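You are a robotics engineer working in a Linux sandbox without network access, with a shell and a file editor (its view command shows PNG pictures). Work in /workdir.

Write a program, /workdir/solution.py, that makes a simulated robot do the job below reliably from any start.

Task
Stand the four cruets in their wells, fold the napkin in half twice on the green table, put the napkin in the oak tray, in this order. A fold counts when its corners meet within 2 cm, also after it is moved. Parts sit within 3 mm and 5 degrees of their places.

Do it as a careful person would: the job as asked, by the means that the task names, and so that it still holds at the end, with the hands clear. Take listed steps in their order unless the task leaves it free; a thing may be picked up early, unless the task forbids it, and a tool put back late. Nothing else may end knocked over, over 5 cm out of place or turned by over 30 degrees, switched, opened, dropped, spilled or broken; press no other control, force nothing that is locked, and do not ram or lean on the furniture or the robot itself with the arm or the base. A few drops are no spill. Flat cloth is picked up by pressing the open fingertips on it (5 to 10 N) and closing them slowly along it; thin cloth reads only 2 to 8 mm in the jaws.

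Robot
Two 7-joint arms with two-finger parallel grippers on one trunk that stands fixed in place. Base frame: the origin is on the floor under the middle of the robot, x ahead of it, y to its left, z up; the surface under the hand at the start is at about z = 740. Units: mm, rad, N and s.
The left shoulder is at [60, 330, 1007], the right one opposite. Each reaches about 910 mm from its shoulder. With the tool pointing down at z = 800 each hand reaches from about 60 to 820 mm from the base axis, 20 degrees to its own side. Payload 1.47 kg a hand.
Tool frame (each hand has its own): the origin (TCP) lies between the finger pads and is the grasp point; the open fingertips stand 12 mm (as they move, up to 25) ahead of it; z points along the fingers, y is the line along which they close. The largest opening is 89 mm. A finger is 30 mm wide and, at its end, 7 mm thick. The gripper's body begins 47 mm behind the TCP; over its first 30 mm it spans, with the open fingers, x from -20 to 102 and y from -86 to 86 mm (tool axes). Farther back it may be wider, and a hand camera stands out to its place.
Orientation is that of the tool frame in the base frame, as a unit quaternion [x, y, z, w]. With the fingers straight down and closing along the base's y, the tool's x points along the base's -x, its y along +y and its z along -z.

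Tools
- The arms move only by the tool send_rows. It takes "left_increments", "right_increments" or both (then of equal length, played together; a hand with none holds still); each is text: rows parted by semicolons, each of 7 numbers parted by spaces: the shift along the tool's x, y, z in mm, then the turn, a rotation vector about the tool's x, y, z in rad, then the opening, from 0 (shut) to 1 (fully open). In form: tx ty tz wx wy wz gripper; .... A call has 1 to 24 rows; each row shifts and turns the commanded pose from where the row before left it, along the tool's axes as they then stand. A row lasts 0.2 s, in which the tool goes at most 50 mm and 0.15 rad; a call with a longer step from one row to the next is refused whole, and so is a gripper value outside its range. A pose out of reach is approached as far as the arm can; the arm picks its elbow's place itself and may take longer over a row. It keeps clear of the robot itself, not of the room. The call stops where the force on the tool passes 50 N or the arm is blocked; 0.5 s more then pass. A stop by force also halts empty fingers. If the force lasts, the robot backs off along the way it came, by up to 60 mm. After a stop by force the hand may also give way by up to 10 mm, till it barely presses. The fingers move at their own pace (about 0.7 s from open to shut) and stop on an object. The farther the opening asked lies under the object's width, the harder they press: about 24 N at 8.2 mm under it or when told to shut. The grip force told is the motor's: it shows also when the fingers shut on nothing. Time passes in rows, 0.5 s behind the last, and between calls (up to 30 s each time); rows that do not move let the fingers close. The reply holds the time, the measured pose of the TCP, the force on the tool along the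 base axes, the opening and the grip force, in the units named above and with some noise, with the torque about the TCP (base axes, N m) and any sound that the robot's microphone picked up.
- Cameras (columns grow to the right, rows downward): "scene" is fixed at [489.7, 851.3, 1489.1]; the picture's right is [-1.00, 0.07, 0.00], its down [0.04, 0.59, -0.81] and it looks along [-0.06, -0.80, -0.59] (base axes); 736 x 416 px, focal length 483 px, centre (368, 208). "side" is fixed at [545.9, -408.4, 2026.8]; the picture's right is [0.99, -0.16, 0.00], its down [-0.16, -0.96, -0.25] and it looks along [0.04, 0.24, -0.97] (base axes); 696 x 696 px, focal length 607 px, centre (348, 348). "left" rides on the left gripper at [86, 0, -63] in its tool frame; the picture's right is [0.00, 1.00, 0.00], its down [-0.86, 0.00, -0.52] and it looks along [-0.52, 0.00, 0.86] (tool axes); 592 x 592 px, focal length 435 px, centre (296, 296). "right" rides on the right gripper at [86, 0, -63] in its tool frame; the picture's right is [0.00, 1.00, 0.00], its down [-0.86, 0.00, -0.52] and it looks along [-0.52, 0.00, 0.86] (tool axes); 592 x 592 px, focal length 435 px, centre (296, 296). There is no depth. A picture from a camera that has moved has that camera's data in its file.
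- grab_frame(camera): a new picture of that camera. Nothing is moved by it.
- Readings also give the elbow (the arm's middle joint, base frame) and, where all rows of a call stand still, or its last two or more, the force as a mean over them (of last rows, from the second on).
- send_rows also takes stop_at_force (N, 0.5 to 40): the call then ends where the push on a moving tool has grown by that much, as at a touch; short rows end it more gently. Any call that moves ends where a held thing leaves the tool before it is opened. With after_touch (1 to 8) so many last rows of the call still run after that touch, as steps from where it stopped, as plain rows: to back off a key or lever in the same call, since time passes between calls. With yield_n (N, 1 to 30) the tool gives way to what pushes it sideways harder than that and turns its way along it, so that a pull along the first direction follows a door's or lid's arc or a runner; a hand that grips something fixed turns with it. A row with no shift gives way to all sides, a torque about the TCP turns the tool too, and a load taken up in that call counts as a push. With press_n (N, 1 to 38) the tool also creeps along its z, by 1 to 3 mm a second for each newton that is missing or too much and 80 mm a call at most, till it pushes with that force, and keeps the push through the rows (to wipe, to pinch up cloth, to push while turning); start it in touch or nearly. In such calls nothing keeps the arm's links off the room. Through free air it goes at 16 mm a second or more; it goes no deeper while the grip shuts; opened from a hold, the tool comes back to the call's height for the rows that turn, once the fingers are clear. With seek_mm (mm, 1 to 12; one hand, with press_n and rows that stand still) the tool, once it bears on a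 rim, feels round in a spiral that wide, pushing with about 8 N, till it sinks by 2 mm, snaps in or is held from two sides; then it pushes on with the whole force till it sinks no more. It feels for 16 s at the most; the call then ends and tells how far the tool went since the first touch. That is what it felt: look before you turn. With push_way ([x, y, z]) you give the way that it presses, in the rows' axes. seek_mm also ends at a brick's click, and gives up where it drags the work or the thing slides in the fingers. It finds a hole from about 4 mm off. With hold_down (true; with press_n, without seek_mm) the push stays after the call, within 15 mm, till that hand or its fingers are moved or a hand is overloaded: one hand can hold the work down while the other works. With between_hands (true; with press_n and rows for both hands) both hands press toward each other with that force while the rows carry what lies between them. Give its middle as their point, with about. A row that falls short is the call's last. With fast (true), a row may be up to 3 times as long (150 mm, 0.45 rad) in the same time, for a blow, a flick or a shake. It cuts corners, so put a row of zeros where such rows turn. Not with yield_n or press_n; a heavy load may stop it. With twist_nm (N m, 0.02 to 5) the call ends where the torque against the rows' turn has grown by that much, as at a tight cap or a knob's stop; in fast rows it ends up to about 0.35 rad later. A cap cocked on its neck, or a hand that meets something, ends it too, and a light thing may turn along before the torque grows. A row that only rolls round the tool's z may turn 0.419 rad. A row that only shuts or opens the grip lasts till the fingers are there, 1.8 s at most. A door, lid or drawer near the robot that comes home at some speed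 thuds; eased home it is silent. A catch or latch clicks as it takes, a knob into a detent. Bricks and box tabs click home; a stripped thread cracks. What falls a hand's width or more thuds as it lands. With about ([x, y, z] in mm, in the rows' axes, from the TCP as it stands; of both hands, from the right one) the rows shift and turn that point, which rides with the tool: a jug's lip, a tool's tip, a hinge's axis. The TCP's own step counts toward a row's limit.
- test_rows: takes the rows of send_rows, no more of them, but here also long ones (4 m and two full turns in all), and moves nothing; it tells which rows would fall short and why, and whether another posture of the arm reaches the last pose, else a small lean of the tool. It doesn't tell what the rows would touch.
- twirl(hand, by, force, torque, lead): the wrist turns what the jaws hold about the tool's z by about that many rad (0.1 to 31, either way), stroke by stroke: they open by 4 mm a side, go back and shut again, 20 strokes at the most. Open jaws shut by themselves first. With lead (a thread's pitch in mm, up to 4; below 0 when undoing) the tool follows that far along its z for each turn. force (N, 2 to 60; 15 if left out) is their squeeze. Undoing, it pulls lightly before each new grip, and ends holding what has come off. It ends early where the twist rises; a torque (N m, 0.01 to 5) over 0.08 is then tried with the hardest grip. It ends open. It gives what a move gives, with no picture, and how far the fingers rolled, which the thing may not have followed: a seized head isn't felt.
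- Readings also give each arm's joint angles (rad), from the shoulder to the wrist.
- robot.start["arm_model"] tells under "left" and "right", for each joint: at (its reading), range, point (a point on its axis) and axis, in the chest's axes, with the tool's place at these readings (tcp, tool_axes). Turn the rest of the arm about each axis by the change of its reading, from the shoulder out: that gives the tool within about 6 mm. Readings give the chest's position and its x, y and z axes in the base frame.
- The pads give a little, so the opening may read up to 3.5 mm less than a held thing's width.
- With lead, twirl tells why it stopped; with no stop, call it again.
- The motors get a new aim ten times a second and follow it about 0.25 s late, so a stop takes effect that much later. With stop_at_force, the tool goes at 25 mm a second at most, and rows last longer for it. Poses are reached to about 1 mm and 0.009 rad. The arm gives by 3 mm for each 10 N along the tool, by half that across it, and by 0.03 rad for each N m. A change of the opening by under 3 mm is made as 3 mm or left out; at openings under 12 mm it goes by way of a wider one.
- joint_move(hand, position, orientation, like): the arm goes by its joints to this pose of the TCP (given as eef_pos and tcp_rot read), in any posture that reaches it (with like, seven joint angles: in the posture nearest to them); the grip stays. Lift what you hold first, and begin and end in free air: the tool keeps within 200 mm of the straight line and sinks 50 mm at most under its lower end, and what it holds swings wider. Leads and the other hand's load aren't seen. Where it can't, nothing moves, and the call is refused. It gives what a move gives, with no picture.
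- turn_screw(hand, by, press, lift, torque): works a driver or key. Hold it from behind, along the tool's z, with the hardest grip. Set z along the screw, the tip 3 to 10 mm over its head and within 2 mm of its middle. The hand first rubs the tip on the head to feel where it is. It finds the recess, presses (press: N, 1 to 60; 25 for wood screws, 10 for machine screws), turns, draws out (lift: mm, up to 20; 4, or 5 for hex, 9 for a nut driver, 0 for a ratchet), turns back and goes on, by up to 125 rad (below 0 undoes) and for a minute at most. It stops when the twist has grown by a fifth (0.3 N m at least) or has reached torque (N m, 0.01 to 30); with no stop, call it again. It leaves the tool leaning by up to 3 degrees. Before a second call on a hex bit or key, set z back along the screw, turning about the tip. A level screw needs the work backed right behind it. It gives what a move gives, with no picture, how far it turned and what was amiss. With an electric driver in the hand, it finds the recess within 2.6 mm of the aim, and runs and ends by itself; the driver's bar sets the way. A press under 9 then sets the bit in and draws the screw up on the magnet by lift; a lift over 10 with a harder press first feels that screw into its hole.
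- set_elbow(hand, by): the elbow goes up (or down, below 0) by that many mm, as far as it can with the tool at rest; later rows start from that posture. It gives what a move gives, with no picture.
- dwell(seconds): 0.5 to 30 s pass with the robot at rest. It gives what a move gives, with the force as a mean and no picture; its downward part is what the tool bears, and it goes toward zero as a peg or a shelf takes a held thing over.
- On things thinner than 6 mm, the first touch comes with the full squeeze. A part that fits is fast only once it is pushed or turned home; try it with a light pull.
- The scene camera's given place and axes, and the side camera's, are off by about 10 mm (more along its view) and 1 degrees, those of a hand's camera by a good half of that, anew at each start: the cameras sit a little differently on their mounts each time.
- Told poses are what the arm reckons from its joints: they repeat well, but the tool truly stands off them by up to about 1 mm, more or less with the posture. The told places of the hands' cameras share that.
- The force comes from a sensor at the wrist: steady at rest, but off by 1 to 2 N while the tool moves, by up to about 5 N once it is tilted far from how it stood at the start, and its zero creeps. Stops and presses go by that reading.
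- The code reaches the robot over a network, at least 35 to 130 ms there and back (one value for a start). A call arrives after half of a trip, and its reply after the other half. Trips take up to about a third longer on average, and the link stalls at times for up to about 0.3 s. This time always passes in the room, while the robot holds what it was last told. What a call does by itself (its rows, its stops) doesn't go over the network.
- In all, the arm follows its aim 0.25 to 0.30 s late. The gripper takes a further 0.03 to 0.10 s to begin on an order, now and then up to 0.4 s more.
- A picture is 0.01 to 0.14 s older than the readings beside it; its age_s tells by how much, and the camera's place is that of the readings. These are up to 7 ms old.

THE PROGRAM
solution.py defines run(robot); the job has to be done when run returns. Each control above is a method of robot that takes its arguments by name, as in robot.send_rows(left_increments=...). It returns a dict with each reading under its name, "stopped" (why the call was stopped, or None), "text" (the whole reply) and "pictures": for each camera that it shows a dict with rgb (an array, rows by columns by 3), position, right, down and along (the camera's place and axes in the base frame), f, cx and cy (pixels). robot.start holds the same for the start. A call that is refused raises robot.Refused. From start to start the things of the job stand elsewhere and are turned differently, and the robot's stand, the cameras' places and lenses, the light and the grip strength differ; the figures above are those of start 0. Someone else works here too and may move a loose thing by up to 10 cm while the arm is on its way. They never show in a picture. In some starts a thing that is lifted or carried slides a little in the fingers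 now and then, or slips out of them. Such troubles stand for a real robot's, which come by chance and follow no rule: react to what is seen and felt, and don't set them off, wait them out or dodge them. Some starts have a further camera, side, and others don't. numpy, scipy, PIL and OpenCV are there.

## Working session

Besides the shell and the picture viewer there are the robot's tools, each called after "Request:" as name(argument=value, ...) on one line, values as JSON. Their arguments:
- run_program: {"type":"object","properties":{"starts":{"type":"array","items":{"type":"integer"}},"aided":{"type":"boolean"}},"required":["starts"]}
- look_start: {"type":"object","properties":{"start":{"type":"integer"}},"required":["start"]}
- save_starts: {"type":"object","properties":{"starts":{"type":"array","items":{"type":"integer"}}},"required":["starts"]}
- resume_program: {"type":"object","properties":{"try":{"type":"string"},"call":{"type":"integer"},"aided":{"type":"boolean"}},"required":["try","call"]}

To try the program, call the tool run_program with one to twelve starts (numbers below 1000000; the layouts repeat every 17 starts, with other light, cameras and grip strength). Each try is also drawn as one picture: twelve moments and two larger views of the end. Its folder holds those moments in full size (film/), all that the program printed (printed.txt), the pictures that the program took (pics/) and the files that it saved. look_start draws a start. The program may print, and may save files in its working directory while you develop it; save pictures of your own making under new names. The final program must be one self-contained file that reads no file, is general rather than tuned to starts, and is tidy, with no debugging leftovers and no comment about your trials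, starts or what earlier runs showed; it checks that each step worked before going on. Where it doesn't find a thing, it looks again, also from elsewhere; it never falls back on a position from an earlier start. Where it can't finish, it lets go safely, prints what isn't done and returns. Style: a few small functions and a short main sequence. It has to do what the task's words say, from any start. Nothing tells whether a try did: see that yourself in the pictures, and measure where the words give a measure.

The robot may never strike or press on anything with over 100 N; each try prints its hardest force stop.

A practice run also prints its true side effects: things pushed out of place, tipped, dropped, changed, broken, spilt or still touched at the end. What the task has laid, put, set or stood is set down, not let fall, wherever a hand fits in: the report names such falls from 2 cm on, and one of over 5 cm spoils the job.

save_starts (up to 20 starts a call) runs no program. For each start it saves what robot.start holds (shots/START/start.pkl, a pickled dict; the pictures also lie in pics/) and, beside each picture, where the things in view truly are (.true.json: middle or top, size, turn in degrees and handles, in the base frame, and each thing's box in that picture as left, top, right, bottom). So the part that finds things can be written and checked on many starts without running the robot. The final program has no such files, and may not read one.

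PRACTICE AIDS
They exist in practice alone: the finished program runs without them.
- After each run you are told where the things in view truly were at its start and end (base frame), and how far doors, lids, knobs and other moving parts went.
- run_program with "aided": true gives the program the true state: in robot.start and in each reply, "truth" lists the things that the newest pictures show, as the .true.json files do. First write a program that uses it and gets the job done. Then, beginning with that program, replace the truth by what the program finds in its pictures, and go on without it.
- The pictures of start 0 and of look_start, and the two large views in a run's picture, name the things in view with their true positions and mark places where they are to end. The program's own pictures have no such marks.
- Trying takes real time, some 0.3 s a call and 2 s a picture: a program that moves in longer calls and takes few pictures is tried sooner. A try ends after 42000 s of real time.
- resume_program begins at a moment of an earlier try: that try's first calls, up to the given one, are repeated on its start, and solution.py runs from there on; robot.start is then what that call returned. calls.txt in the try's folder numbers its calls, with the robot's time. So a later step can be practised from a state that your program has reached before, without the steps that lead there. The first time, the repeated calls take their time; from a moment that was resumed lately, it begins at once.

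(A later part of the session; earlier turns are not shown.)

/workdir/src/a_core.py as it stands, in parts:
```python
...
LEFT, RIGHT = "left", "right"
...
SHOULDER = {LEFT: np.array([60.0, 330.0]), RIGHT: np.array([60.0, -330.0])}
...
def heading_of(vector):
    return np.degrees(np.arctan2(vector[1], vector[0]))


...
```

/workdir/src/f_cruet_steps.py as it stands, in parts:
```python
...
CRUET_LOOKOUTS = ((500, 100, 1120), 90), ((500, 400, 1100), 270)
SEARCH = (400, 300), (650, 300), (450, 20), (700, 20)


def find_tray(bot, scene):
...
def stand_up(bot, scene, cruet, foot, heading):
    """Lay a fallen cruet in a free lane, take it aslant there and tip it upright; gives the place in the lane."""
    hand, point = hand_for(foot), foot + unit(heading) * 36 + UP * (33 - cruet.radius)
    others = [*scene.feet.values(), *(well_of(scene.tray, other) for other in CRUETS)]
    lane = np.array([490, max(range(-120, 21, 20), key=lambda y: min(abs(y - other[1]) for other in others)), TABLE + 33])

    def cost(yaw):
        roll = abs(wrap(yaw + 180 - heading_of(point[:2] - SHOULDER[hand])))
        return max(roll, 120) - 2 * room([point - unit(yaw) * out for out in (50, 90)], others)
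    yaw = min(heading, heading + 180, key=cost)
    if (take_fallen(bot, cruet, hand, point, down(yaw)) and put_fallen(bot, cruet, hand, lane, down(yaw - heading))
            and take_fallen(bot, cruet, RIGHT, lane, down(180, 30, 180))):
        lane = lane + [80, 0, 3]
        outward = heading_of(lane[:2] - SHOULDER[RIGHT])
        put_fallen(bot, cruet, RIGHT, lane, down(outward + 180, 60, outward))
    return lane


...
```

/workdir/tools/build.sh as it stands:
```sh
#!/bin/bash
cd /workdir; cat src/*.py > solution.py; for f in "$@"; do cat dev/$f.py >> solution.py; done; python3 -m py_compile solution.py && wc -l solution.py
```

```bash
cd /workdir; cat src/g_cloth_steps.py; cat dev/log.py dev/e14.py; cat tools/cl.sh
```

```text
# ---------------------------------------------------------------- the napkin

WHOLE, STRIP, PACK = (NAPKIN, NAPKIN), (NAPKIN / 2, NAPKIN), (NAPKIN / 2, NAPKIN / 2)
FOLDING_PLACE = np.array([570.0, 10.0])     # of the first crease: there both hands reach all of the strip


def find_napkin(bot, scene, size, guess):
    """Look at the napkin from the robot's side, until it lies in the middle of the view."""
    guesses = [guess, guess + [0, 170, 0], guess - [0, 170, 0], guess + [120, 0, 0]]
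    for _ in range(6):
        middle = guesses.pop(0)
        view = bot.look_from(RIGHT, at(middle - [130, 0, 0], 1120), 0)
        corners, share = spot_cloth(view, size, TABLE + 2)
        if corners is not None and norm((corners.mean(axis=0) - middle)[:2]) < 50:
            scene.napkin = corners
            return share
        if corners is not None:
            guesses.insert(0, corners.mean(axis=0))
        if not guesses:
            break
    raise Failed("the napkin is not to be seen")


def squeeze(bot, hands):
    """Fingers that bear on the table may stop short of their full force: let them take hold anew."""
    for _ in range(4):
        weak = [hand for hand in hands if bot.now[hand + "_grasp_force"] < 15]
        if weak:
            bot.play({hand: [(bot.pos(hand), bot.rot(hand), gap) for gap in (bot.gap(hand) + 5, 0, 0)] for hand in weak})


def pinch(bot, spots, opening, force, rows, least):
    """Press the open fingertips on the cloth and close them along it; tells whether they hold enough of it.

    spots is {hand: (point, rotation, how far the hand shifts while it closes)}, least is {hand: thickness}."""
    def place(hand, gap):
        point, rot, shift = spots[hand]
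        return point + shift * (1 - gap / opening) - rot.apply([0, 0, tip(gap)])
    for above in (40, 3):
        bot.line({hand: (place(hand, opening) + UP * above, spots[hand][1], opening) for hand in spots}, step=25)
    bot.grip(spots, [opening] * 3, press_n=force)
    bot.play({hand: [(bot.pos(hand) + place(hand, gap) - place(hand, opening) + [0.1 * (-1) ** row, 0, 0],
                      bot.rot(hand), gap) for row, gap in enumerate([*np.linspace(opening, 0, rows + 1)[1:], 0])]
              for hand in spots}, press_n=force)
    squeeze(bot, spots)
    if all(least[hand] <= bot.gap(hand) < 9 for hand in spots):
        return True
    release(bot, spots, UP * 40)
    return False


def release(bot, hands, away):
    """Open the fingers, draw them off the cloth and lift them."""
    for _ in range(2):
        if not bot.line({hand: (bot.pos(hand) + UP * 3, None, 24) for hand in hands}):
            break
    bot.line({hand: (bot.pos(hand) + away, None, 24) for hand in hands}, step=30)
    bot.line({hand: (at(bot.pos(hand), ALOFT), down(heading_of(bot.rot(hand).apply([-1, 0, 0]))), OPEN) for hand in hands})


def lay(bot, ends, rots, heading, lean):
    """Lift the cloth by its middle line so that it hangs doubled, draw it down on the table and let go."""
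    paths = {hand: [] for hand in ends}
    for t in np.linspace(0, 1, 13):
        ahead, height = (np.interp(t, [0, 0.4, 0.92, 1], way) for way in ([-235, -135, -14, 0], [162, 140, 15, 10]))
        trailing = Rot.from_rotvec(unit(heading + 90) * np.radians(lean * max(0, t - 0.3) / 0.7))
        for hand, end in ends.items():
            rot = trailing * rots[hand]
            paths[hand].append((end + unit(heading) * ahead + UP * height - rot.apply([0, 0, 25]), rot, 0))
    bot.line({hand: (bot.pos(hand) + UP * 176, None, None) for hand in ends}, step=30)
    bot.line({hand: (path[0][0] + UP * 14, path[0][1], None) for hand, path in paths.items()}, step=30)
    bot.play(paths)
    release(bot, ends, UP * 60 + unit(heading) * 35)


def is_neat(bot, scene, size):
    """Where the corners do not meet, the outline is crooked or not the size of the folded napkin."""
    share = find_napkin(bot, scene, size, scene.napkin.mean(axis=0))
    return share > 0.6 and np.abs(lengths(scene.napkin) - np.tile(size[::-1], 2) + 2).max() < 12


def lay_strip(bot, scene):
    """Take the napkin at both ends of its middle line and lay it down as a strip."""
    far_right, far_left, near_left, near_right = scene.napkin
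    left, right = (far_left + near_left) / 2, (far_right + near_right) / 2
    spots = {hand: (at(end - unit(heading_of(outward)) * 24, TABLE + 1), down(heading_of(outward)), 0)
             for hand, end, outward in ((RIGHT, right, right - left), (LEFT, left, left - right))}
    for hand, (point, rot, _) in spots.items():
        bot.swing(hand, at(point, ALOFT), rot)
    if not pinch(bot, spots, 46, 6, 10, {LEFT: 1.0, RIGHT: 1.0}):
        return False
    crease = at(np.maximum(FOLDING_PLACE, scene.tray[:2] + [30, 330]), TABLE)
    lay(bot, {hand: crease + [0, 145 * SIDE[hand], 0] for hand in SIDE}, {LEFT: down(90), RIGHT: down(-90)}, 0, 25)
    scene.napkin = np.array([crease - [65, 0, 0]] * 4)
    return True


def fold_once(bot, scene):
    middle = on_tray(scene.tray, 20, 360, TABLE)
    for _ in range(4):
        find_napkin(bot, scene, WHOLE, middle)
        if lay_strip(bot, scene):
            if is_neat(bot, scene, STRIP):
                return
            raise Failed("the corners of the first fold do not meet")
    raise Failed("the fingers get no hold of the napkin")


def lay_pack(bot, scene):
    """Take the strip across its middle and lay it down doubled.

    On the open edge the fingertips lean and bear with their corners, so that they gather the lower layer too."""
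    far_right, far_left, near_left, near_right = scene.napkin
    yaw = heading_of(far_left + near_left - far_right - near_right) - 90
    middle, half = scene.napkin.mean(axis=0), np.mean(lengths(scene.napkin)[1::2]) / 2
    far, near = middle + unit(yaw) * (half - 18), middle - unit(yaw) * (half - 16.5) + UP * 2.5
    spots = {LEFT: (far, down(yaw + 180), 0), RIGHT: (near, down(yaw, 14, yaw), 0)}
    bot.swing(LEFT, far + [30, 200, 190], down(yaw + 180), -180)
    bot.swing(RIGHT, near + UP * 130, down(yaw), -35)
    bot.go(LEFT, far + UP * 130)
    held = pinch(bot, spots, 48, 16, 6, {LEFT: 2.25, RIGHT: 3.2})
    if held:
        ends = {hand: at(middle + [(norm(far - near) / 2 + 1) * SIDE[hand], -40, 0], TABLE) for hand in SIDE}
        lay(bot, ends, {LEFT: down(180), RIGHT: down(0, 14, 0)}, -90, 15)
        scene.napkin = scene.napkin + [0, 30, 0]
    bot.go(LEFT, bot.pos(LEFT) + [0, 350, 30])
    return held


def fold_again(bot, scene):
    for _ in range(6):
        if lay_pack(bot, scene):
            if is_neat(bot, scene, PACK):
                return
            raise Failed("the corners of the second fold do not meet")
        find_napkin(bot, scene, STRIP, scene.napkin.mean(axis=0))
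    raise Failed("the fingers do not get hold of both layers of the napkin")


def take_pack(bot, scene):
    """The right hand takes the folded napkin by its last crease, and lifts that a little."""
    for _ in range(4):
        far_right, far_left, near_left, near_right = scene.napkin
        inward = unit(heading_of(far_right - near_right) + 90)
        point, rot = at((far_right + near_right) / 2 + inward * 5, TABLE + 4), down(heading_of(inward) + 90)
        bot.swing(RIGHT, at(point, ALOFT), rot, 120)
        if pinch(bot, {RIGHT: (point, rot, inward * 25)}, 50, 12, 10, {RIGHT: 2.6}):
            bot.go(RIGHT, at(bot.pos(RIGHT) - inward * 10, TABLE + 50), step=20)
            return
        find_napkin(bot, scene, PACK, scene.napkin.mean(axis=0))
    raise Failed("the fingers get no hold of the folded napkin")


def put_in_tray(bot, scene):
    """Draw the folded napkin over the rim and into the compartment."""
    find_tray(bot, scene)
    take_pack(bot, scene)
    for left, z in ((190, TABLE + 90), (60, TABLE + 90), (-65, TABLE + 50)):
        bot.go(RIGHT, on_tray(scene.tray, COMPARTMENT_AHEAD + 2, left, z), down(scene.tray[2] + 180), step=20)
    onward = unit(scene.tray[2] - 90)
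    bot.go(RIGHT, bot.pos(RIGHT) + onward * 10, None, 30, step=5)
    bot.go(RIGHT, bot.pos(RIGHT) + onward * 15 + UP * 40, step=10)
    bot.go(RIGHT, on_tray(scene.tray, 20, 100, ALOFT), None, OPEN, step=30)
    corners, _ = spot_cloth(find_tray(bot, scene), PACK, FLOOR + 4)
    if corners is None or norm(corners.mean(axis=0) - on_tray(scene.tray, COMPARTMENT_AHEAD, 0, FLOOR)) > 35:
        raise Failed("the napkin does not lie in the compartment")


# ---------------------------------------------------------------- the job

STEPS = ((stand_cruets, "stand the cruets in their wells"), (fold_once, "fold the napkin in half"),
         (fold_again, "fold it in half again"), (put_in_tray, "put it in the tray"))


def let_go(bot):
    """Set down what the hands may hold, and lift them clear."""
    for hand in SIDE:
        if bot.asked[hand] == 0 and bot.gap(hand) > 1:
            bot.go(hand, at(bot.pos(hand), TABLE + 35), stop_at_force=5)
        bot.grip([hand], [min(OPEN, bot.gap(hand) + 20)])
        bot.go(hand, at(bot.pos(hand), max(ALOFT, bot.pos(hand)[2])))


def run(robot):
    bot, scene = Bot(robot), Scene()
    for index, (step, _) in enumerate(STEPS):
        try:
            step(bot, scene)
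        except (Failed, robot.Refused) as trouble:
            let_go(bot)
            print(f"Stopped: {trouble}. Not done: {'; '.join(name for _, name in STEPS[index:])}.")
            return
    print("The cruets stand in their wells and the folded napkin lies in the tray.")


# ======== dev
import time, os, json, sys, traceback
_out=open('log.txt','w'); _print=print
def print(*a): _print(*a,file=_out,flush=True)
np.set_printoptions(precision=1,suppress=True,linewidth=200)
_calls=[0]; _T0=time.time(); _truth=[None]; META=[]; K={}; _B=[None]; _stack=[]; _minel=[0]
def startno(): return int(os.getcwd().split('start')[-1].split('_')[0])
_call=Bot.call
def _logged(self,tool,**args):
    _B[0]=self
    try: st=_call(self,tool,**args)
    except Exception as e:
        _calls[0]+=1; print('  #',_calls[0],'REFUSED',tool,str(e)[:200]); raise
    _calls[0]+=1; r=self.now
    if tool=='grab_frame':
        h=args['camera']; _truth[0]=r.get('truth')
        for t in _truth[0] or []:
            if 'centre' in t: K[t['name']]=t
        META.append(dict(call=_calls[0],hand=h,tag='/'.join(_stack),pos=r[h+'_eef_pos'],rot=r[h+'_tcp_rot'],gap=self.gap(h),truth=_truth[0],mount=self.mount[h].tolist())); json.dump(META,open('meta.json','w'))
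    else:
        ex=[l[:110] for l in r['text'].split('\n') if not l.startswith(('left_','right_','chest','time_s','head pan')) and 'joints allow' not in l and 'stops so far' not in l and 'hardest press' not in l and not('as much as was asked' in l and _stack[-1] in('sink','set_down','put_fallen:sal','put_fallen:pep','put_fallen:vin','put_fallen:oil'))]
        if ex: print('  #',_calls[0],r.get('time_s'),_stack[-1:],ex,'ST=%s'%str(st)[:60] if st else '')
        _print(_calls[0],r['time_s'],_stack[-1:],tool,*['%s %s F %s gap %s %s el %s q %s'%(h[0],r[h+'_eef_pos'],r[h+'_force'],r[h+'_finger_gap'],r[h+'_grasp_force'],[int(x) for x in r[h+'_elbow']],[round(x,1) for x in r[h+'_joint angles']]) for h in SIDE if h+'_increments' in args or args.get('hand')==h],file=_all,flush=True)
    return st
_all=open('all.txt','w')
Bot.call=_logged
def _nap():
    t=K.get('napkin')
    if not t: return ''
    c=np.array(t['own_corners']); d=lambda i,j:norm(c[i]-c[j])
    return 'TRUE pairs %.0f %.0f all %.0f top %.0f %s'%(d(0,3),d(1,2),max(d(i,j) for i in range(4) for j in range(4)),t['top_z'],c[:,:2].astype(int).tolist())
def _cr(c):
    t=K.get(c.name); return None if t is None else (np.array(t['centre'])-UP*c.height/2).round(1),t and t['tilt']
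def _watch(name,report=None):
    if name not in globals(): return
    f=globals()[name]
    def g(*a,**k):
        _stack.append(name+''.join(':'+x.name[:3] for x in a if isinstance(x,Cruet)) if name not in('sink','set_down') else name)
        try: r=f(*a,**k)
        finally: _stack.pop()
        if report:
            try: print('%d t%.0f'%(_calls[0],_B[0].now['time_s']),name,*report(r,*a))
            except Exception as e: print('report',name,repr(e))
        return r
    globals()[name]=g
def _tray(s): return s.tray.round(1), K.get('oak tray') and (s.tray-np.r_[K['oak tray']['centre'][:2],K['oak tray']['yaw']+90]).round(1)
_watch('find_tray',lambda r,b,s:_tray(s)); _watch('measure_tray',lambda r,b,s:(*_tray(s),b.mount[RIGHT]))
_watch('survey_cruets',lambda r,b,s:(b.mount[LEFT],*[(c.name[:3],(s.feet[c]-(_cr(c)[0] if c.name in K else 0))[:2].round(1).tolist()) for c in s.feet]))
_watch('approach',lambda r,b,s,c,h:(c.name[:3],h,r,s.feet.get(c),*_cr(c)))
_watch('take',lambda r,b,s,c,h:(c.name[:3],h,r,b.gap(h),None if r is None else (foot_held(b,h,r)-_cr(c)[0])[:2]))
_watch('set_down',lambda r,b,s,c,h,*a:(s.feet.get(c),))
_watch('secure',lambda r,b,h,c,hold:(r,) if r else (r,b.gap(h),b.now[h+'_grasp_force'],b.pos(h),*_cr(c)))
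_watch('sink',lambda r,b,w,l,f:(r,'hold',l,'z %.1f'%(foot_held(b,RIGHT,l)[2]-FLOOR),'xy',(foot_held(b,RIGHT,l)-w)[:2],'el',b.now['right_elbow']))
_watch('insert',lambda r,b,s,c,h:(c.name[:3],r,*(((_cr(c)[0]-well_of(np.r_[K['oak tray']['centre'][:2],K['oak tray']['yaw']+90],c)),_cr(c)[1]) if c.name in K else ())))
_watch('stands_in',lambda r,v,c,w,t:(c.name[:3],r) if not r or t>8 else (c.name[:3],))
_watch('spot_cloth',lambda r,v,s,z:(None,) if r[0] is None else (r[0][:,:2].round().astype(int).tolist(),lengths(r[0]).round(),'%.2f'%r[1],_nap()))
_watch('squeeze',lambda r,b,sp,*a:[(h[0],b.gap(h),b.now[h+'_grasp_force']) for h in sp]); _watch('is_neat',lambda r,*a:(r,))
_watch('spot_fallen',lambda r,v,c,p:(c.name[:3],r,*_cr(c))); _watch('take_fallen',lambda r,b,c,h,p,ro:(h,r,b.gap(h),b.now[h+'_joint angles'])); _watch('put_fallen',lambda r,b,c,h,p,ro:(h,r,p))
for _n in('look_around','carry','seat','find_cruet','lay','find_napkin','stand_cruets','fold_once','fold_again','put_in_tray','let_go','pinch','release','lay_strip','lay_pack','take_pack'): _watch(_n)
STEPS=tuple((globals()[f.__name__],n) for f,n in STEPS)
_run=run
def run(robot):
    try: _run(robot)
    except Exception: print(traceback.format_exc())
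    print('END real %.0f'%(time.time()-_T0),'t',_B[0].now['time_s'],_nap())


def _run(robot):
    rng=np.random.default_rng(startno())
    bot,scene=Bot(robot),Scene(); measure_tray(bot,scene); survey_cruets(bot,scene)
    for i,c in enumerate(CRUETS):
        for _ in range(3):
            if c not in scene.feet: find_cruet(bot,scene,c,bot.pos(hand))
            hand = hand_for(scene.feet[c])
            hold = take(bot, scene, c, hand) if approach(bot, scene, c, hand) else None
            if hold is not None: break
        far=rng.random()<.4 or bot.pos(hand)[1]>scene.tray[1]+660 or bot.pos(hand)[0]>690 or bot.pos(hand)[0]<scene.tray[0]-120
        goal=on_tray(scene.tray,rng.uniform(-90,60),rng.uniform(200,400) if hand==RIGHT else 480,790) if far else bot.pos(hand)
        bot.go(hand,at(bot.pos(hand),ALOFT if far else 810))
        if far: bot.go(hand,at(goal,ALOFT))
        toward=heading_of(bot.rot(hand).apply([1,0,0]))+rng.uniform(-50,50)
        bot.go(hand,None,Rot.from_rotvec(unit(toward-90)*np.radians(50))*bot.rot(hand)); bot.go(hand,at(goal,800))
        bot.grip([hand],[OPEN]*4); place=bot.pos(hand); bot.go(hand,at(place,ALOFT)); bot.go(hand,None,down(heading_of(-bot.rot(hand).apply([1,0,0]))))
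        print('TOPPLED',c.name)
        find_cruet(bot,scene,c,place); stand_cruet(bot,scene,c)
#!/bin/bash
for d in $(ls -d runs/$1_* | sort); do echo "== ${d#*start} $(grep -E "^V |squeeze|spot_cloth|is_neat|Stopped|Error|  #|The cruets" $d/log.txt | sed -E "s/^[0-9]+ t[0-9]+ //; s/ top [0-9]+ \[\[.*//; s/TRUE pairs/T/; s/spot_cloth \[\[.*\]\] \[/[/; s/squeeze//; s/\('[lr]', ([0-9.]+), [0-9.]+\)/\1/g; s/\. / /g; s/is_neat True/ok/" | cut -c1-${2:-100} | tr '\n' ';')"; done
```

```bash
cd /workdir; python3 - <<'E'
p='src/f_cruet_steps.py'
s=open(p).read()
s=s.replace("""        lane = lane + [80, 0, 3]
        outward = heading_of(lane[:2] - SHOULDER[RIGHT])
""","""        lane = lane + [90, 0, 3]
        outward = heading_of(lane - TIPPING_WRIST)
""")
s=s.replace("""SEARCH = (400, 300), (650, 300), (450, 20), (700, 20)
""","""SEARCH = (400, 300), (650, 300), (450, 20), (700, 20)
TIPPING_WRIST = np.array([345.0, -10.0, 0.0])       # above this place the right wrist can lay the hand nearly level
""")
open(p,'w').write(s)
E
tools/build.sh log e14
```

```text
1198 solution.py
```

Request:
run_program(starts=[3264,3265,3274,3279,3270,3268], aided=true)

```text
start 3264: the program ran to its end; ended at 608 s after 362 calls; force stops 0; side effects: none; picture: runs/023_start3264/film.png
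truly, at the start (base frame, mm): salt shaker middle [670.0, 241.0, 771.0], turned 95.0 degrees; pepper shaker middle [401.0, 217.0, 773.0], turned 11.0 degrees; vinegar cruet middle [487.0, 240.0, 785.0], turned -128.0 degrees; oil cruet middle [587.0, 194.0, 785.0], turned 138.0 degrees; napkin middle [531.0, -85.0, 741.0], its own corners [[723.0, -226.0, 741.0], [671.0, 106.0, 741.0], [339.0, 54.0, 741.0], [387.0, -273.0, 741.0]], 100% lying open; green table top [695.0, -133.0, 740.0], turned 90.0 degrees; oak tray top [474.0, -430.0, 748.0], turned 90.0 degrees; oak tray middle [510.0, -430.0, 752.0], turned -90.0 degrees
truly, at the end (base frame, mm): salt shaker middle [630.0, -332.0, 779.0], turned -68.0 degrees; pepper shaker middle [630.0, -387.0, 781.0], turned -62.0 degrees; vinegar cruet middle [630.0, -448.0, 793.0], turned 114.0 degrees; oil cruet middle [630.0, -515.0, 793.0], turned -31.0 degrees; napkin middle [531.0, -84.0, 740.0], its own corners [[723.0, -226.0, 741.0], [672.0, 107.0, 741.0], [339.0, 56.0, 741.0], [387.0, -273.0, 741.0]], 100% lying open; green table top [695.0, -133.0, 740.0], turned 90.0 degrees; oak tray top [474.0, -430.0, 748.0], turned 90.0 degrees; oak tray middle [510.0, -430.0, 752.0], turned -90.0 degrees; tray leaflet middle [906.0, -317.0, 873.0], turned -104.0 degrees

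start 3265: the program ran to its end; ended at 676 s after 402 calls; force stops 0; side effects: none; picture: runs/023_start3265/film.png
truly, at the start (base frame, mm): salt shaker middle [371.0, 151.0, 771.0], turned -142.0 degrees; pepper shaker middle [664.0, 114.0, 773.0], turned 132.0 degrees; vinegar cruet middle [674.0, 187.0, 785.0], turned 78.0 degrees; oil cruet middle [439.0, 160.0, 785.0], turned 8.0 degrees; napkin middle [467.0, -134.0, 741.0], its own corners [[649.0, -287.0, 741.0], [619.0, 48.0, 741.0], [284.0, 17.0, 741.0], [312.0, -313.0, 741.0]], 100% lying open; green table top [645.0, -183.0, 740.0], turned 90.0 degrees; oak tray top [424.0, -480.0, 748.0], turned 90.0 degrees; oak tray middle [460.0, -480.0, 752.0], turned -90.0 degrees; tray leaflet middle [832.0, -409.0, 873.0], turned -76.0 degrees
truly, at the end (base frame, mm): salt shaker middle [581.0, -382.0, 779.0], turned 8.0 degrees; pepper shaker middle [580.0, -438.0, 781.0], turned 12.0 degrees; vinegar cruet middle [580.0, -498.0, 793.0], turned -15.0 degrees; oil cruet middle [580.0, -566.0, 793.0], turned 150.0 degrees; napkin middle [468.0, -133.0, 741.0], its own corners [[650.0, -287.0, 741.0], [620.0, 49.0, 741.0], [287.0, 20.0, 741.0], [312.0, -313.0, 741.0]], 100% lying open; green table top [645.0, -183.0, 740.0], turned 90.0 degrees; oak tray top [424.0, -480.0, 748.0], turned 90.0 degrees; oak tray middle [460.0, -480.0, 752.0], turned -90.0 degrees; tray leaflet middle [832.0, -409.0, 873.0], turned -76.0 degrees

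start 3274: the program ran to its end; ended at 573 s after 364 calls; force stops 0; side effects: none; picture: runs/023_start3274/film.png
truly, at the start (base frame, mm): salt shaker middle [468.0, 98.0, 772.0], turned -145.0 degrees; pepper shaker middle [372.0, 79.0, 774.0], turned -16.0 degrees; vinegar cruet middle [440.0, 207.0, 785.0], turned 92.0 degrees; oil cruet middle [516.0, 232.0, 785.0], turned -21.0 degrees; napkin middle [410.0, -77.0, 742.0], its own corners [[610.0, -204.0, 741.0], [540.0, 114.0, 741.0], [213.0, 50.0, 741.0], [278.0, -273.0, 741.0]], 98% lying open; green table top [595.0, -183.0, 740.0], turned 90.0 degrees; oak tray top [374.0, -480.0, 748.0], turned 90.0 degrees; oak tray middle [410.0, -480.0, 752.0], turned -90.0 degrees
truly, at the end (base frame, mm): salt shaker middle [531.0, -383.0, 779.0], turned -35.0 degrees; pepper shaker middle [531.0, -437.0, 781.0], turned 35.0 degrees; vinegar cruet middle [531.0, -499.0, 793.0], turned 57.0 degrees; oil cruet middle [530.0, -567.0, 793.0], turned 63.0 degrees; napkin middle [410.0, -75.0, 741.0], its own corners [[610.0, -204.0, 741.0], [538.0, 125.0, 741.0], [210.0, 51.0, 741.0], [280.0, -274.0, 741.0]], 100% lying open; green table top [595.0, -183.0, 740.0], turned 90.0 degrees; oak tray top [374.0, -480.0, 748.0], turned 90.0 degrees; oak tray middle [410.0, -480.0, 752.0], turned -90.0 degrees; tray leaflet middle [811.0, -372.0, 873.0], turned -99.0 degrees

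start 3279: the program ran to its end; ended at 796 s after 477 calls; force stops 0; side effects: none; picture: runs/023_start3279/film.png
truly, at the start (base frame, mm): salt shaker middle [736.0, 235.0, 771.0], turned -85.0 degrees; pepper shaker middle [496.0, 252.0, 773.0], turned -148.0 degrees; vinegar cruet middle [276.0, 271.0, 785.0], turned 28.0 degrees; oil cruet middle [433.0, 206.0, 785.0], turned -1.0 degrees; napkin middle [419.0, -33.0, 741.0], its own corners [[617.0, -167.0, 741.0], [552.0, 164.0, 741.0], [223.0, 98.0, 741.0], [283.0, -227.0, 741.0]], 100% lying open; green table top [595.0, -83.0, 740.0], turned 90.0 degrees; oak tray top [374.0, -380.0, 748.0], turned 90.0 degrees; oak tray middle [410.0, -380.0, 752.0], turned -90.0 degrees
truly, at the end (base frame, mm): salt shaker middle [531.0, -279.0, 779.0], turned 33.0 degrees; pepper shaker middle [531.0, -336.0, 781.0], turned -15.0 degrees; vinegar cruet middle [529.0, -397.0, 793.0], turned -171.0 degrees; oil cruet middle [531.0, -466.0, 793.0], turned 174.0 degrees; napkin middle [418.0, -34.0, 741.0], its own corners [[612.0, -172.0, 741.0], [554.0, 161.0, 741.0], [223.0, 100.0, 741.0], [284.0, -229.0, 741.0]], 100% lying open; green table top [595.0, -83.0, 740.0], turned 90.0 degrees; oak tray top [374.0, -377.0, 748.0], turned 90.0 degrees; oak tray middle [410.0, -378.0, 752.0], turned -90.0 degrees; tray leaflet middle [796.0, -339.0, 873.0], turned -75.0 degrees

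start 3270: the program ran to its end; ended at 618 s after 366 calls; force stops 0; side effects: none; picture: runs/023_start3270/film.png
truly, at the start (base frame, mm): salt shaker middle [663.0, 227.0, 771.0], turned 57.0 degrees; pepper shaker middle [487.0, 255.0, 773.0], turned 172.0 degrees; vinegar cruet middle [361.0, 366.0, 785.0], turned -7.0 degrees; oil cruet middle [251.0, 401.0, 785.0], turned -129.0 degrees; napkin middle [408.0, 55.0, 741.0], its own corners [[592.0, -96.0, 741.0], [558.0, 238.0, 741.0], [224.0, 204.0, 741.0], [254.0, -125.0, 741.0]], 100% lying open; green table top [595.0, -33.0, 740.0], turned 90.0 degrees; oak tray top [374.0, -330.0, 748.0], turned 90.0 degrees; oak tray middle [410.0, -330.0, 752.0], turned -90.0 degrees; tray leaflet middle [780.0, -297.0, 873.0], turned -95.0 degrees
truly, at the end (base frame, mm): salt shaker middle [530.0, -235.0, 779.0], turned -101.0 degrees; pepper shaker middle [529.0, -288.0, 781.0], turned 16.0 degrees; vinegar cruet middle [531.0, -349.0, 793.0], turned 153.0 degrees; oil cruet middle [531.0, -417.0, 793.0], turned 12.0 degrees; napkin middle [410.0, 57.0, 740.0], its own corners [[593.0, -97.0, 741.0], [561.0, 240.0, 741.0], [229.0, 208.0, 741.0], [255.0, -125.0, 741.0]], 100% lying open; green table top [595.0, -33.0, 740.0], turned 90.0 degrees; oak tray top [374.0, -330.0, 748.0], turned 90.0 degrees; oak tray middle [410.0, -330.0, 752.0], turned -90.0 degrees; tray leaflet middle [780.0, -297.0, 873.0], turned -95.0 degrees

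start 3268: the program ran to its end; ended at 699 s after 426 calls; force stops 0; side effects: none; picture: runs/023_start3268/film.png
truly, at the start (base frame, mm): salt shaker middle [575.0, 254.0, 771.0], turned 114.0 degrees; pepper shaker middle [456.0, 369.0, 773.0], turned 58.0 degrees; vinegar cruet middle [427.0, 229.0, 785.0], turned -125.0 degrees; oil cruet middle [605.0, 356.0, 785.0], turned -62.0 degrees; napkin middle [563.0, 6.0, 741.0], its own corners [[766.0, -120.0, 741.0], [689.0, 205.0, 741.0], [362.0, 130.0, 741.0], [435.0, -193.0, 741.0]], 100% lying open; green table top [745.0, -33.0, 740.0], turned 90.0 degrees; oak tray top [524.0, -330.0, 748.0], turned 90.0 degrees; oak tray middle [560.0, -330.0, 752.0], turned -90.0 degrees
truly, at the end (base frame, mm): salt shaker middle [680.0, -233.0, 779.0], turned 57.0 degrees; pepper shaker middle [680.0, -288.0, 781.0], turned 147.0 degrees; vinegar cruet middle [680.0, -350.0, 793.0], turned -9.0 degrees; oil cruet middle [680.0, -417.0, 793.0], turned 124.0 degrees; napkin middle [563.0, 7.0, 741.0], its own corners [[766.0, -120.0, 741.0], [689.0, 206.0, 741.0], [362.0, 131.0, 741.0], [435.0, -193.0, 741.0]], 100% lying open; green table top [745.0, -33.0, 740.0], turned 90.0 degrees; oak tray top [524.0, -330.0, 748.0], turned 90.0 degrees; oak tray middle [560.0, -330.0, 752.0], turned -90.0 degrees; tray leaflet middle [968.0, -187.0, 873.0], turned -73.0 degrees
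```

```bash
cd /workdir; for d in runs/023_*; do echo "== $d"; grep -E "fallen|TOPP|  #|False|None|insert|Trace|Error" $d/log.txt | grep -v "spot_fallen .* None" | cut -c1-130 | grep -E "TOPP|  #|False|Trace|Error|insert" | tr '\n' ';' | cut -c1-1500; echo; done
```

```text
== runs/023_start3264
TOPPLED salt shaker;114 t187 insert sal True [  0.   1. -16.] 0;TOPPLED pepper shaker;193 t319 insert pep True [  0.   1. -16.] 0;TOPPLED vinegar cruet;278 t464 insert vin True [  0.    0.  -16.2] 0;TOPPLED oil cruet;  # 325 REFUSED joint_move it found no way there; nothing moved;362 t608 insert oil True [  0.    2.  -16.2] 0;

== runs/023_start3265
TOPPLED salt shaker;114 t187 insert sal True [  1.   1. -16.] 0;TOPPLED pepper shaker;197 t318 insert pep True [  0.   0. -16.] 0;TOPPLED vinegar cruet;  # 228 373.4 ['take_fallen:vin'] ['stopped in row 3 (right hand): the force on the tool changed by as much as was asked; the comm;230 t376 take_fallen right False 60.8 [1.312, 0.461, -0.518, 1.651, 0.248, 1.094, -2.539];  # 248 418.2 ['take_fallen:vin'] ['stopped in row 5 (right hand): the held thing left the tool; the commanded pose is now the mea;248 t418 take_fallen right False 0.0 [1.381, 0.426, -0.621, 1.784, 0.29, 1.018, 0.541];317 t536 insert vin True [  0.    1.  -16.2] 0;TOPPLED oil cruet;  # 365 REFUSED joint_move it found no way there; nothing moved;402 t676 insert oil True [  0.    1.  -16.2] 0;

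== runs/023_start3268
TOPPLED salt shaker;  # 78 REFUSED joint_move it found no way there; nothing moved;117 t183 insert sal True [  0.   0. -16.] 0;120 t187 approach pep left False [449.5 320.  740. ] [449. 316. 740.] 0;TOPPLED pepper shaker;  # 167 REFUSED joint_move it found no way there; nothing moved;205 t316 insert pep True [  0.   0. -16.] 0;  # 218 336.7 [] ['the right forearm leant on something, up to 45 N', 'stopped in row 7 (right hand): the arm was blocked (forearm;  # 219 338.2 [] ['the right forearm leant on something, up to 22 N', 'stopped in row 4 (right hand): the arm was blocked; the com;TOPPLED vinegar cruet;  # 253 REFUSED joint_move it found no way there; nothing moved;291 t453 insert vin True [  0.   -1.  -16.2] 0;TOPPLED oil cruet;  # 344 REFUSED joint_move it found no way there; nothing moved;417 t690 sink False hold [-1.1  0.3 61.9] z 6.1 xy [ 1.1 -0.4] el [311.8, -209.0, 1110.0];426 t699 insert oil True [  0.    0.  -16.2] 0;

== runs/023_start3270
TOPPLED salt shaker;  # 78 REFUSED joint_move it found no way there; nothing moved;115 t190 insert sal True [  0.  -2. -16.] 0;TOPPLED pepper shaker;  # 163 REFUSED joint_move it found no way there; nothing moved;200 t334 insert pep True [ -1.   0. -16.] 0;TOPPLED vinegar cruet;  # 246 REFUSED joint_move it found no way there; nothing moved;283 t477 insert vin True [  1.    0.  -16.2] 0;TOPPLED oil cruet;  # 329 REFUSED joint_move it found no way there; nothing moved;366 t618 insert oil True [  1.    0.  -16.2] 0;

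== runs/023_start3274
TOPPLED salt shaker;109 t170 insert sal True [  1.   0. -16.] 0;TOPPLED pepper shaker;191 t298 insert pep True [  1.   1. -16.] 0;TOPPLED vinegar cruet;274 t427 insert vin True [  1.    0.  -16.2] 0;TOPPLED oil cruet;  # 325 REFUSED joint_move it found no way there; nothing moved;  # 331 REFUSED joint_move it found no way there; nothing moved;364 t572 insert oil True [  0.    0.  -16.2] 0;

== runs/023_start3279
TOPPLED salt shaker;  # 60 101.0 ['take_fallen:sal'] ['stopped in row 2 (right hand): the force on the tool changed by as much as was asked; the comma;62 t103 take_fallen right False 48.5 [1.269, 0.646, -0.517, 1.374, 0.326, 1.201, 0.904];  # 76 136.7 ['take_fallen:sal'] ['stopped in row 2 (right hand): the force on the tool changed by as much as was asked; the comma;78 t139 take_fallen right False 48.5 [1.265, 0.648, -0.515, 1.367, 0.33, 1.21, 0.897];  # 92 172.7 ['take_fallen:sal'] ['stopped in row 1 (right hand): the force on the tool changed by as much as was asked; the comma;94 t175 take_fallen right False 48.5 [1.265, 0.646, -0.513, 1.372, 0.326, 1.208, 0.897];  # 108 208.3 ['take_fallen:sal'] ['stopped in row 1 (right hand): the force on the tool changed by as much as was asked; the comm;110 t210 take_fallen right False 48.5 [1.286, 0.656, -0.548, 1.367, 0.351, 1.213, 0.937];177 t324 sink False hold [-0.6 -0.4 47.5] z 19.5 xy [ 0.7 -0.6] el [170.9, -199.0, 1250.1];187 t338 insert sal True [  1.   1. -16.] 180;TOPPLED pepper shaker;268 t472 insert pep True [  1.   0. -16.] 0;TOPPLED vinegar cruet;353 t609 insert vin True [ -1.   -1.  -16.2] 0;  # 365 624.5 [] ['heard: thud', 'stopped in row 7 (right hand): the held thing left the tool; the commanded pose is now the measu;TOPPLED oil cruet;  # 383 REFUSED joint_move it found no way there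; nothing moved;  # 385 REFUSED joint_move it found no way there; nothing moved;  # 387 REFUSED joint_move it found no way there; nothin
```

```bash
cd /workdir; d=runs/023_start3279; sed -n 1,60p $d/log.txt | cut -c1-230 | grep -v "^.*find_tray"; grep -E "^(5[5-9]|6[0-2]) " $d/all.txt | cut -c1-220
```

```text
21 t27 measure_tray [ 410.6 -379.6   -0.1] [ 0.6  0.4 -0.1] [-0.7  2.8 -8.2  5.8 -7.  -5.2]
31 t41 survey_cruets [-3.4  3.8 -0.7  4.3 -7.1 -4.9] ('oil', [-1.2, 0.6]) ('vin', [-1.5, 0.7]) ('pep', [-1.1, -0.0]) ('sal', [-1.2, 0.1])
35 t54 approach sal left True [734.1 235.9 740. ] [736. 235. 740.] 0
41 t60 take sal left [ 0.4 -0.1 49.7] 27.6 [-1.5  1.2]
TOPPLED salt shaker
56 t90 spot_fallen sal (array([413.3, 170.6, 754. ]), np.int64(350)) [431. 168. 723.] 90
  # 60 101.0 ['take_fallen:sal'] ['stopped in row 2 (right hand): the force on the tool changed by as much as was asked; the commanded pose now l'] ST=stopped in row 2 (right hand): the force on the tool changed
62 t103 take_fallen right False 48.5 [1.269, 0.646, -0.517, 1.374, 0.326, 1.201, 0.904]
68 t113 spot_fallen sal None [431. 168. 723.] 90
72 t126 spot_fallen sal (array([413.3, 170.6, 754. ]), np.int64(350)) [431. 168. 723.] 90
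  # 76 136.7 ['take_fallen:sal'] ['stopped in row 2 (right hand): the force on the tool changed by as much as was asked; the commanded pose now l'] ST=stopped in row 2 (right hand): the force on the tool changed
78 t139 take_fallen right False 48.5 [1.265, 0.648, -0.515, 1.367, 0.33, 1.21, 0.897]
84 t149 spot_fallen sal None [431. 168. 723.] 90
88 t162 spot_fallen sal (array([413.3, 170.6, 754. ]), np.int64(350)) [431. 168. 723.] 90
  # 92 172.7 ['take_fallen:sal'] ['stopped in row 1 (right hand): the force on the tool changed by as much as was asked; the commanded pose now l'] ST=stopped in row 1 (right hand): the force on the tool changed
94 t175 take_fallen right False 48.5 [1.265, 0.646, -0.513, 1.372, 0.326, 1.208, 0.897]
100 t185 spot_fallen sal None [431. 168. 723.] 90
104 t197 spot_fallen sal (array([414.6, 173.1, 754. ]), np.int64(347)) [431. 168. 723.] 90
  # 108 208.3 ['take_fallen:sal'] ['stopped in row 1 (right hand): the force on the tool changed by as much as was asked; the commanded pose now l'] ST=stopped in row 1 (right hand): the force on the tool changed
110 t210 take_fallen right False 48.5 [1.286, 0.656, -0.548, 1.367, 0.351, 1.213, 0.937]
116 t219 spot_fallen sal None [431. 168. 723.] 90
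120 t231 spot_fallen sal (array([413.3, 170.6, 754. ]), np.int64(350)) [431. 168. 723.] 90
126 t247 take_fallen right True 27.1 [1.274, 0.653, -0.531, 1.361, 0.335, 1.218, 0.894]
132 t259 put_fallen right True [490. -40. 773.]
138 t269 take_fallen right True 27.6 [1.119, 0.88, -1.065, 1.288, 0.801, 1.909, 0.101]
147 t285 put_fallen right True [580. -40. 776.]
155 t298 spot_fallen sal None [600. -42. 741.] 177
158 t302 approach sal right True [601.  -45.6 740. ] [600. -42. 741.] 177
164 t309 take sal right [-0.6 -0.3 49.9] 27.6 [-0.3 -3. ]
166 t310 secure True
169 t313 secure True
177 t324 sink False hold [-0.6 -0.4 47.5] z 19.5 xy [ 0.7 -0.6] el [170.9, -199.0, 1250.1]
184 t334 sink True hold [-0.6 -0.3 52.2] z 2.1 xy [ 0.6 -0.4] el [178.1, -199.8, 1247.2]
187 t338 stands_in sal
187 t338 insert sal True [  1.   1. -16.] 180
191 t344 approach pep left True [494.3 252.4 740. ] [496. 252. 740.] 0
197 t350 take pep left [-0.  -0.5 50.5] 33.1 [-1.8 -0. ]
TOPPLED pepper shaker
211 t378 spot_fallen pep (array([482.1,  87.6, 757. ]), np.int64(187)) [448.  84. 724.] 90
216 t392 take_fallen right True 33.1 [1.365, 0.436, -0.644, 1.719, 0.286, 1.082, 0.51]
221 t404 put_fallen right True [490. -40. 773.]
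227 t416 take_fallen right True 33.6 [1.124, 0.89, -1.082, 1.29, 0.817, 1.915, 0.096]
236 t432 put_fallen right True [580. -40. 776.]
244 t444 spot_fallen pep None [597. -40. 741.] 3
247 t450 approach pep right True [596.5 -41.2 740. ] [597. -40. 741.] 3
253 t456 take pep right [-1.5  0.1 50.1] 33.6 [ 0.3 -1.1]
255 t457 secure True
258 t460 secure True
265 t470 sink True hold [-1.5  0.3 49.7] z -0.2 xy [ 0.6 -0.2] el [191.9, -211.1, 1246.1]
268 t472 stands_in pep
268 t472 insert pep True [  1.   0. -16.] 0
272 t478 approach vin right True [276.6 270.5 740. ] [276.  271.  739.8] 0
278 t486 take vin right [ 0.   0.5 50.1] 40.8 [ 0.9 -0.2]
TOPPLED vinegar cruet
293 t512 spot_fallen vin (array([ 327. , -106.3,  760.5]), np.int64(293)) [ 344.  -148.   715.8] 90
298 t526 take_fallen right True 40.1 [2.731, 0.644, -2.217, 2.543, 0.571, 1.094, -1.852]
305 t536 put_fallen right True [490. -40. 773.]
311 t550 take_fallen right True 40.3 [1.114, 0.885, -1.063, 1.285, 0.806, 1.915, 0.098]
320 t565 put_fallen right True [580. -40. 776.]
55 89.8 ['look_around'] joint_move r [309.5, 124.8, 1050.0] F [-0.2, -0.2, -0.1] gap 88.8 0.0 el [66, -225, 1286] q [2.0, 0.2, -1.0, 1.6, 0.2, 1.4, -2.0]
57 95.5 ['take_fallen:sal'] joint_move r [379.6, 145.0, 982.1] F [0.0, -0.4, -0.2] gap 88.8 0.1 el [98, -174, 1258] q [1.5, 0.4, -0.7, 1.5, 0.3, 1.3, -0.6]
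58 97.9 ['take_fallen:sal'] joint_move r [449.1, 164.5, 914.7] F [-0.2, -0.2, 0.0] gap 88.8 0.2 el [146, -131, 1211] q [1.3, 0.7, -0.6, 1.4, 0.3, 1.2, 0.9]
59 99.1 ['take_fallen:sal'] send_rows r [448.7, 164.0, 843.6] F [-0.3, -0.3, 0.3] gap 48.5 0.1 el [150, -119, 1196] q [1.3, 0.7, -0.5, 1.5, 0.4, 1.1, 0.9]
60 101.0 ['take_fallen:sal'] send_rows r [449.2, 164.3, 826.8] F [-0.1, -1.1, 1.4] gap 48.5 0.0 el [152, -114, 1191] q [1.3, 0.7, -0.5, 1.5, 0.4, 1.0, 0.9]
61 101.9 ['take_fallen:sal'] send_rows r [448.9, 164.1, 826.9] F [0.9, -1.1, 2.4] gap 48.5 0.1 el [151, -116, 1192] q [1.3, 0.7, -0.5, 1.5, 0.4, 1.0, 0.9]
62 103.1 ['take_fallen:sal'] send_rows r [448.6, 164.5, 913.6] F [0.3, -0.5, -0.6] gap 48.5 0.1 el [148, -135, 1213] q [1.3, 0.6, -0.5, 1.4, 0.3, 1.2, 0.9]
```

```bash
cd /workdir; grep -E "fallen|  #" runs/023_start3279/log.txt | tail -12 | cut -c1-170; grep -E "fallen|  #" runs/023_start3265/log.txt | sed -n 10,26p | cut -c1-170; grep -E "^(7[3-9]|8[0-3]) " runs/023_start3268/all.txt | cut -c1-220
```

```text
  # 385 REFUSED joint_move it found no way there; nothing moved
  # 387 REFUSED joint_move it found no way there; nothing moved
  # 389 REFUSED joint_move it found no way there; nothing moved
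391 t658 spot_fallen oil (array([331.2,  39.4, 764. ]), np.int64(187)) [287.   33.  718.8] 90
399 t676 take_fallen right True 46.8 [2.717, 0.288, -1.782, 2.246, 0.342, 0.988, 0.613]
406 t690 put_fallen right True [490.  20. 773.]
412 t703 take_fallen right True 47.3 [1.082, 0.991, -1.058, 1.068, 0.93, 1.988, 0.225]
  # 418 REFUSED joint_move it found no way there; nothing moved
423 t719 put_fallen right True [580.  20. 776.]
431 t733 spot_fallen oil None [590.   22.  740.8] 1
  # 444 749.5 ['carry:oil'] ['stopped in row 6 (right hand): the held thing left the tool; the commanded pose is now the measured one'] ST=stopped in row 6 (right hand): 
451 t762 spot_fallen oil None [564.  -50.  740.8] 1
158 t265 take_fallen right True 33.5 [1.145, 0.81, -1.152, 1.489, 0.714, 1.852, -0.07]
166 t279 put_fallen right True [ 580. -120.  776.]
173 t290 spot_fallen pep None [ 593. -126.  741.] 0
223 t362 spot_fallen vin (array([464.8, 121.1, 760.5]), np.int64(187)) [420.  114.  714.8] 90
  # 228 373.4 ['take_fallen:vin'] ['stopped in row 3 (right hand): the force on the tool changed by as much as was asked; the commanded pose now l'] ST=stopped in row 3 (
230 t376 take_fallen right False 60.8 [1.312, 0.461, -0.518, 1.651, 0.248, 1.094, -2.539]
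237 t389 spot_fallen vin None [422.   85.  715.8] 90
241 t402 spot_fallen vin (array([467.8,  90.5, 760.5]), np.int64(186)) [422.   85.  715.8] 90
  # 248 418.2 ['take_fallen:vin'] ['stopped in row 5 (right hand): the held thing left the tool; the commanded pose is now the measured one'] ST=stopped in row 5 (right h
248 t418 take_fallen right False 0.0 [1.381, 0.426, -0.621, 1.784, 0.29, 1.018, 0.541]
255 t428 spot_fallen vin None [418.   68.  715.8] 90
259 t440 spot_fallen vin (array([463.8,  75.1, 760.5]), np.int64(187)) [418.   68.  715.8] 90
266 t457 take_fallen right True 40.0 [1.457, 0.365, -0.714, 1.822, 0.272, 1.045, 0.517]
272 t470 put_fallen right True [ 490. -120.  773.]
278 t483 take_fallen right True 40.3 [1.14, 0.815, -1.148, 1.484, 0.714, 1.852, -0.07]
286 t497 put_fallen right True [ 580. -120.  776.]
293 t508 spot_fallen vin None [ 591.  -125.   740.8] 0
73 123.7 ['put_fallen:sal'] joint_move r [505.3, -0.8, 915.5] F [0.1, -0.2, -0.4] gap 27.7 24.1 el [110, -141, 1231] q [1.6, 0.6, -1.2, 1.7, 0.6, 1.2, 0.1]
74 124.6 ['put_fallen:sal'] joint_move r [519.5, 0.0, 915.1] F [-0.1, 0.1, -0.4] gap 27.7 23.7 el [125, -142, 1230] q [1.5, 0.6, -1.1, 1.7, 0.6, 1.2, 0.1]
75 125.5 ['put_fallen:sal'] joint_move r [535.0, 0.2, 914.8] F [-0.1, -0.3, -0.6] gap 27.7 24.0 el [140, -144, 1226] q [1.4, 0.6, -1.0, 1.6, 0.6, 1.2, 0.2]
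76 126.9 ['put_fallen:sal'] joint_move r [550.2, -0.2, 915.6] F [-0.1, -0.4, -0.5] gap 27.7 23.9 el [179, -193, 1242] q [1.0, 0.5, -0.5, 1.6, 0.3, 1.1, 0.5]
77 128.2 ['put_fallen:sal'] joint_move r [565.5, -0.1, 915.5] F [-0.2, -0.1, -0.3] gap 27.7 23.7 el [214, -228, 1240] q [0.6, 0.5, -0.0, 1.5, 0.0, 1.1, 0.7]
79 130.7 ['put_fallen:sal'] send_rows r [579.8, -0.6, 914.9] F [0.1, -0.3, -0.4] gap 27.7 23.9 el [139, -216, 1270] q [1.2, 0.3, -0.5, 2.1, -1.8, 0.4, 2.3]
80 132.1 ['put_fallen:sal'] send_rows r [580.7, 0.8, 800.7] F [0.0, -0.3, -0.2] gap 27.7 23.5 el [173, -155, 1221] q [1.1, 0.6, -0.5, 2.0, -2.1, 0.5, 2.7]
81 134.3 ['put_fallen:sal'] send_rows r [580.2, -0.5, 777.2] F [0.3, 0.1, 1.5] gap 27.7 23.5 el [178, -144, 1208] q [1.1, 0.7, -0.5, 2.0, -2.1, 0.5, 2.8]
82 135.7 ['put_fallen:sal'] send_rows r [579.9, -0.4, 777.1] F [0.3, -0.2, 0.0] gap 48.2 0.0 el [178, -145, 1208] q [1.1, 0.7, -0.5, 2.0, -2.1, 0.5, 2.8]
83 137.3 ['put_fallen:sal'] send_rows r [579.4, 0.3, 915.6] F [0.1, 0.0, 0.0] gap 48.2 0.0 el [137, -215, 1270] q [1.2, 0.3, -0.5, 2.1, -1.8, 0.4, 2.3]
```

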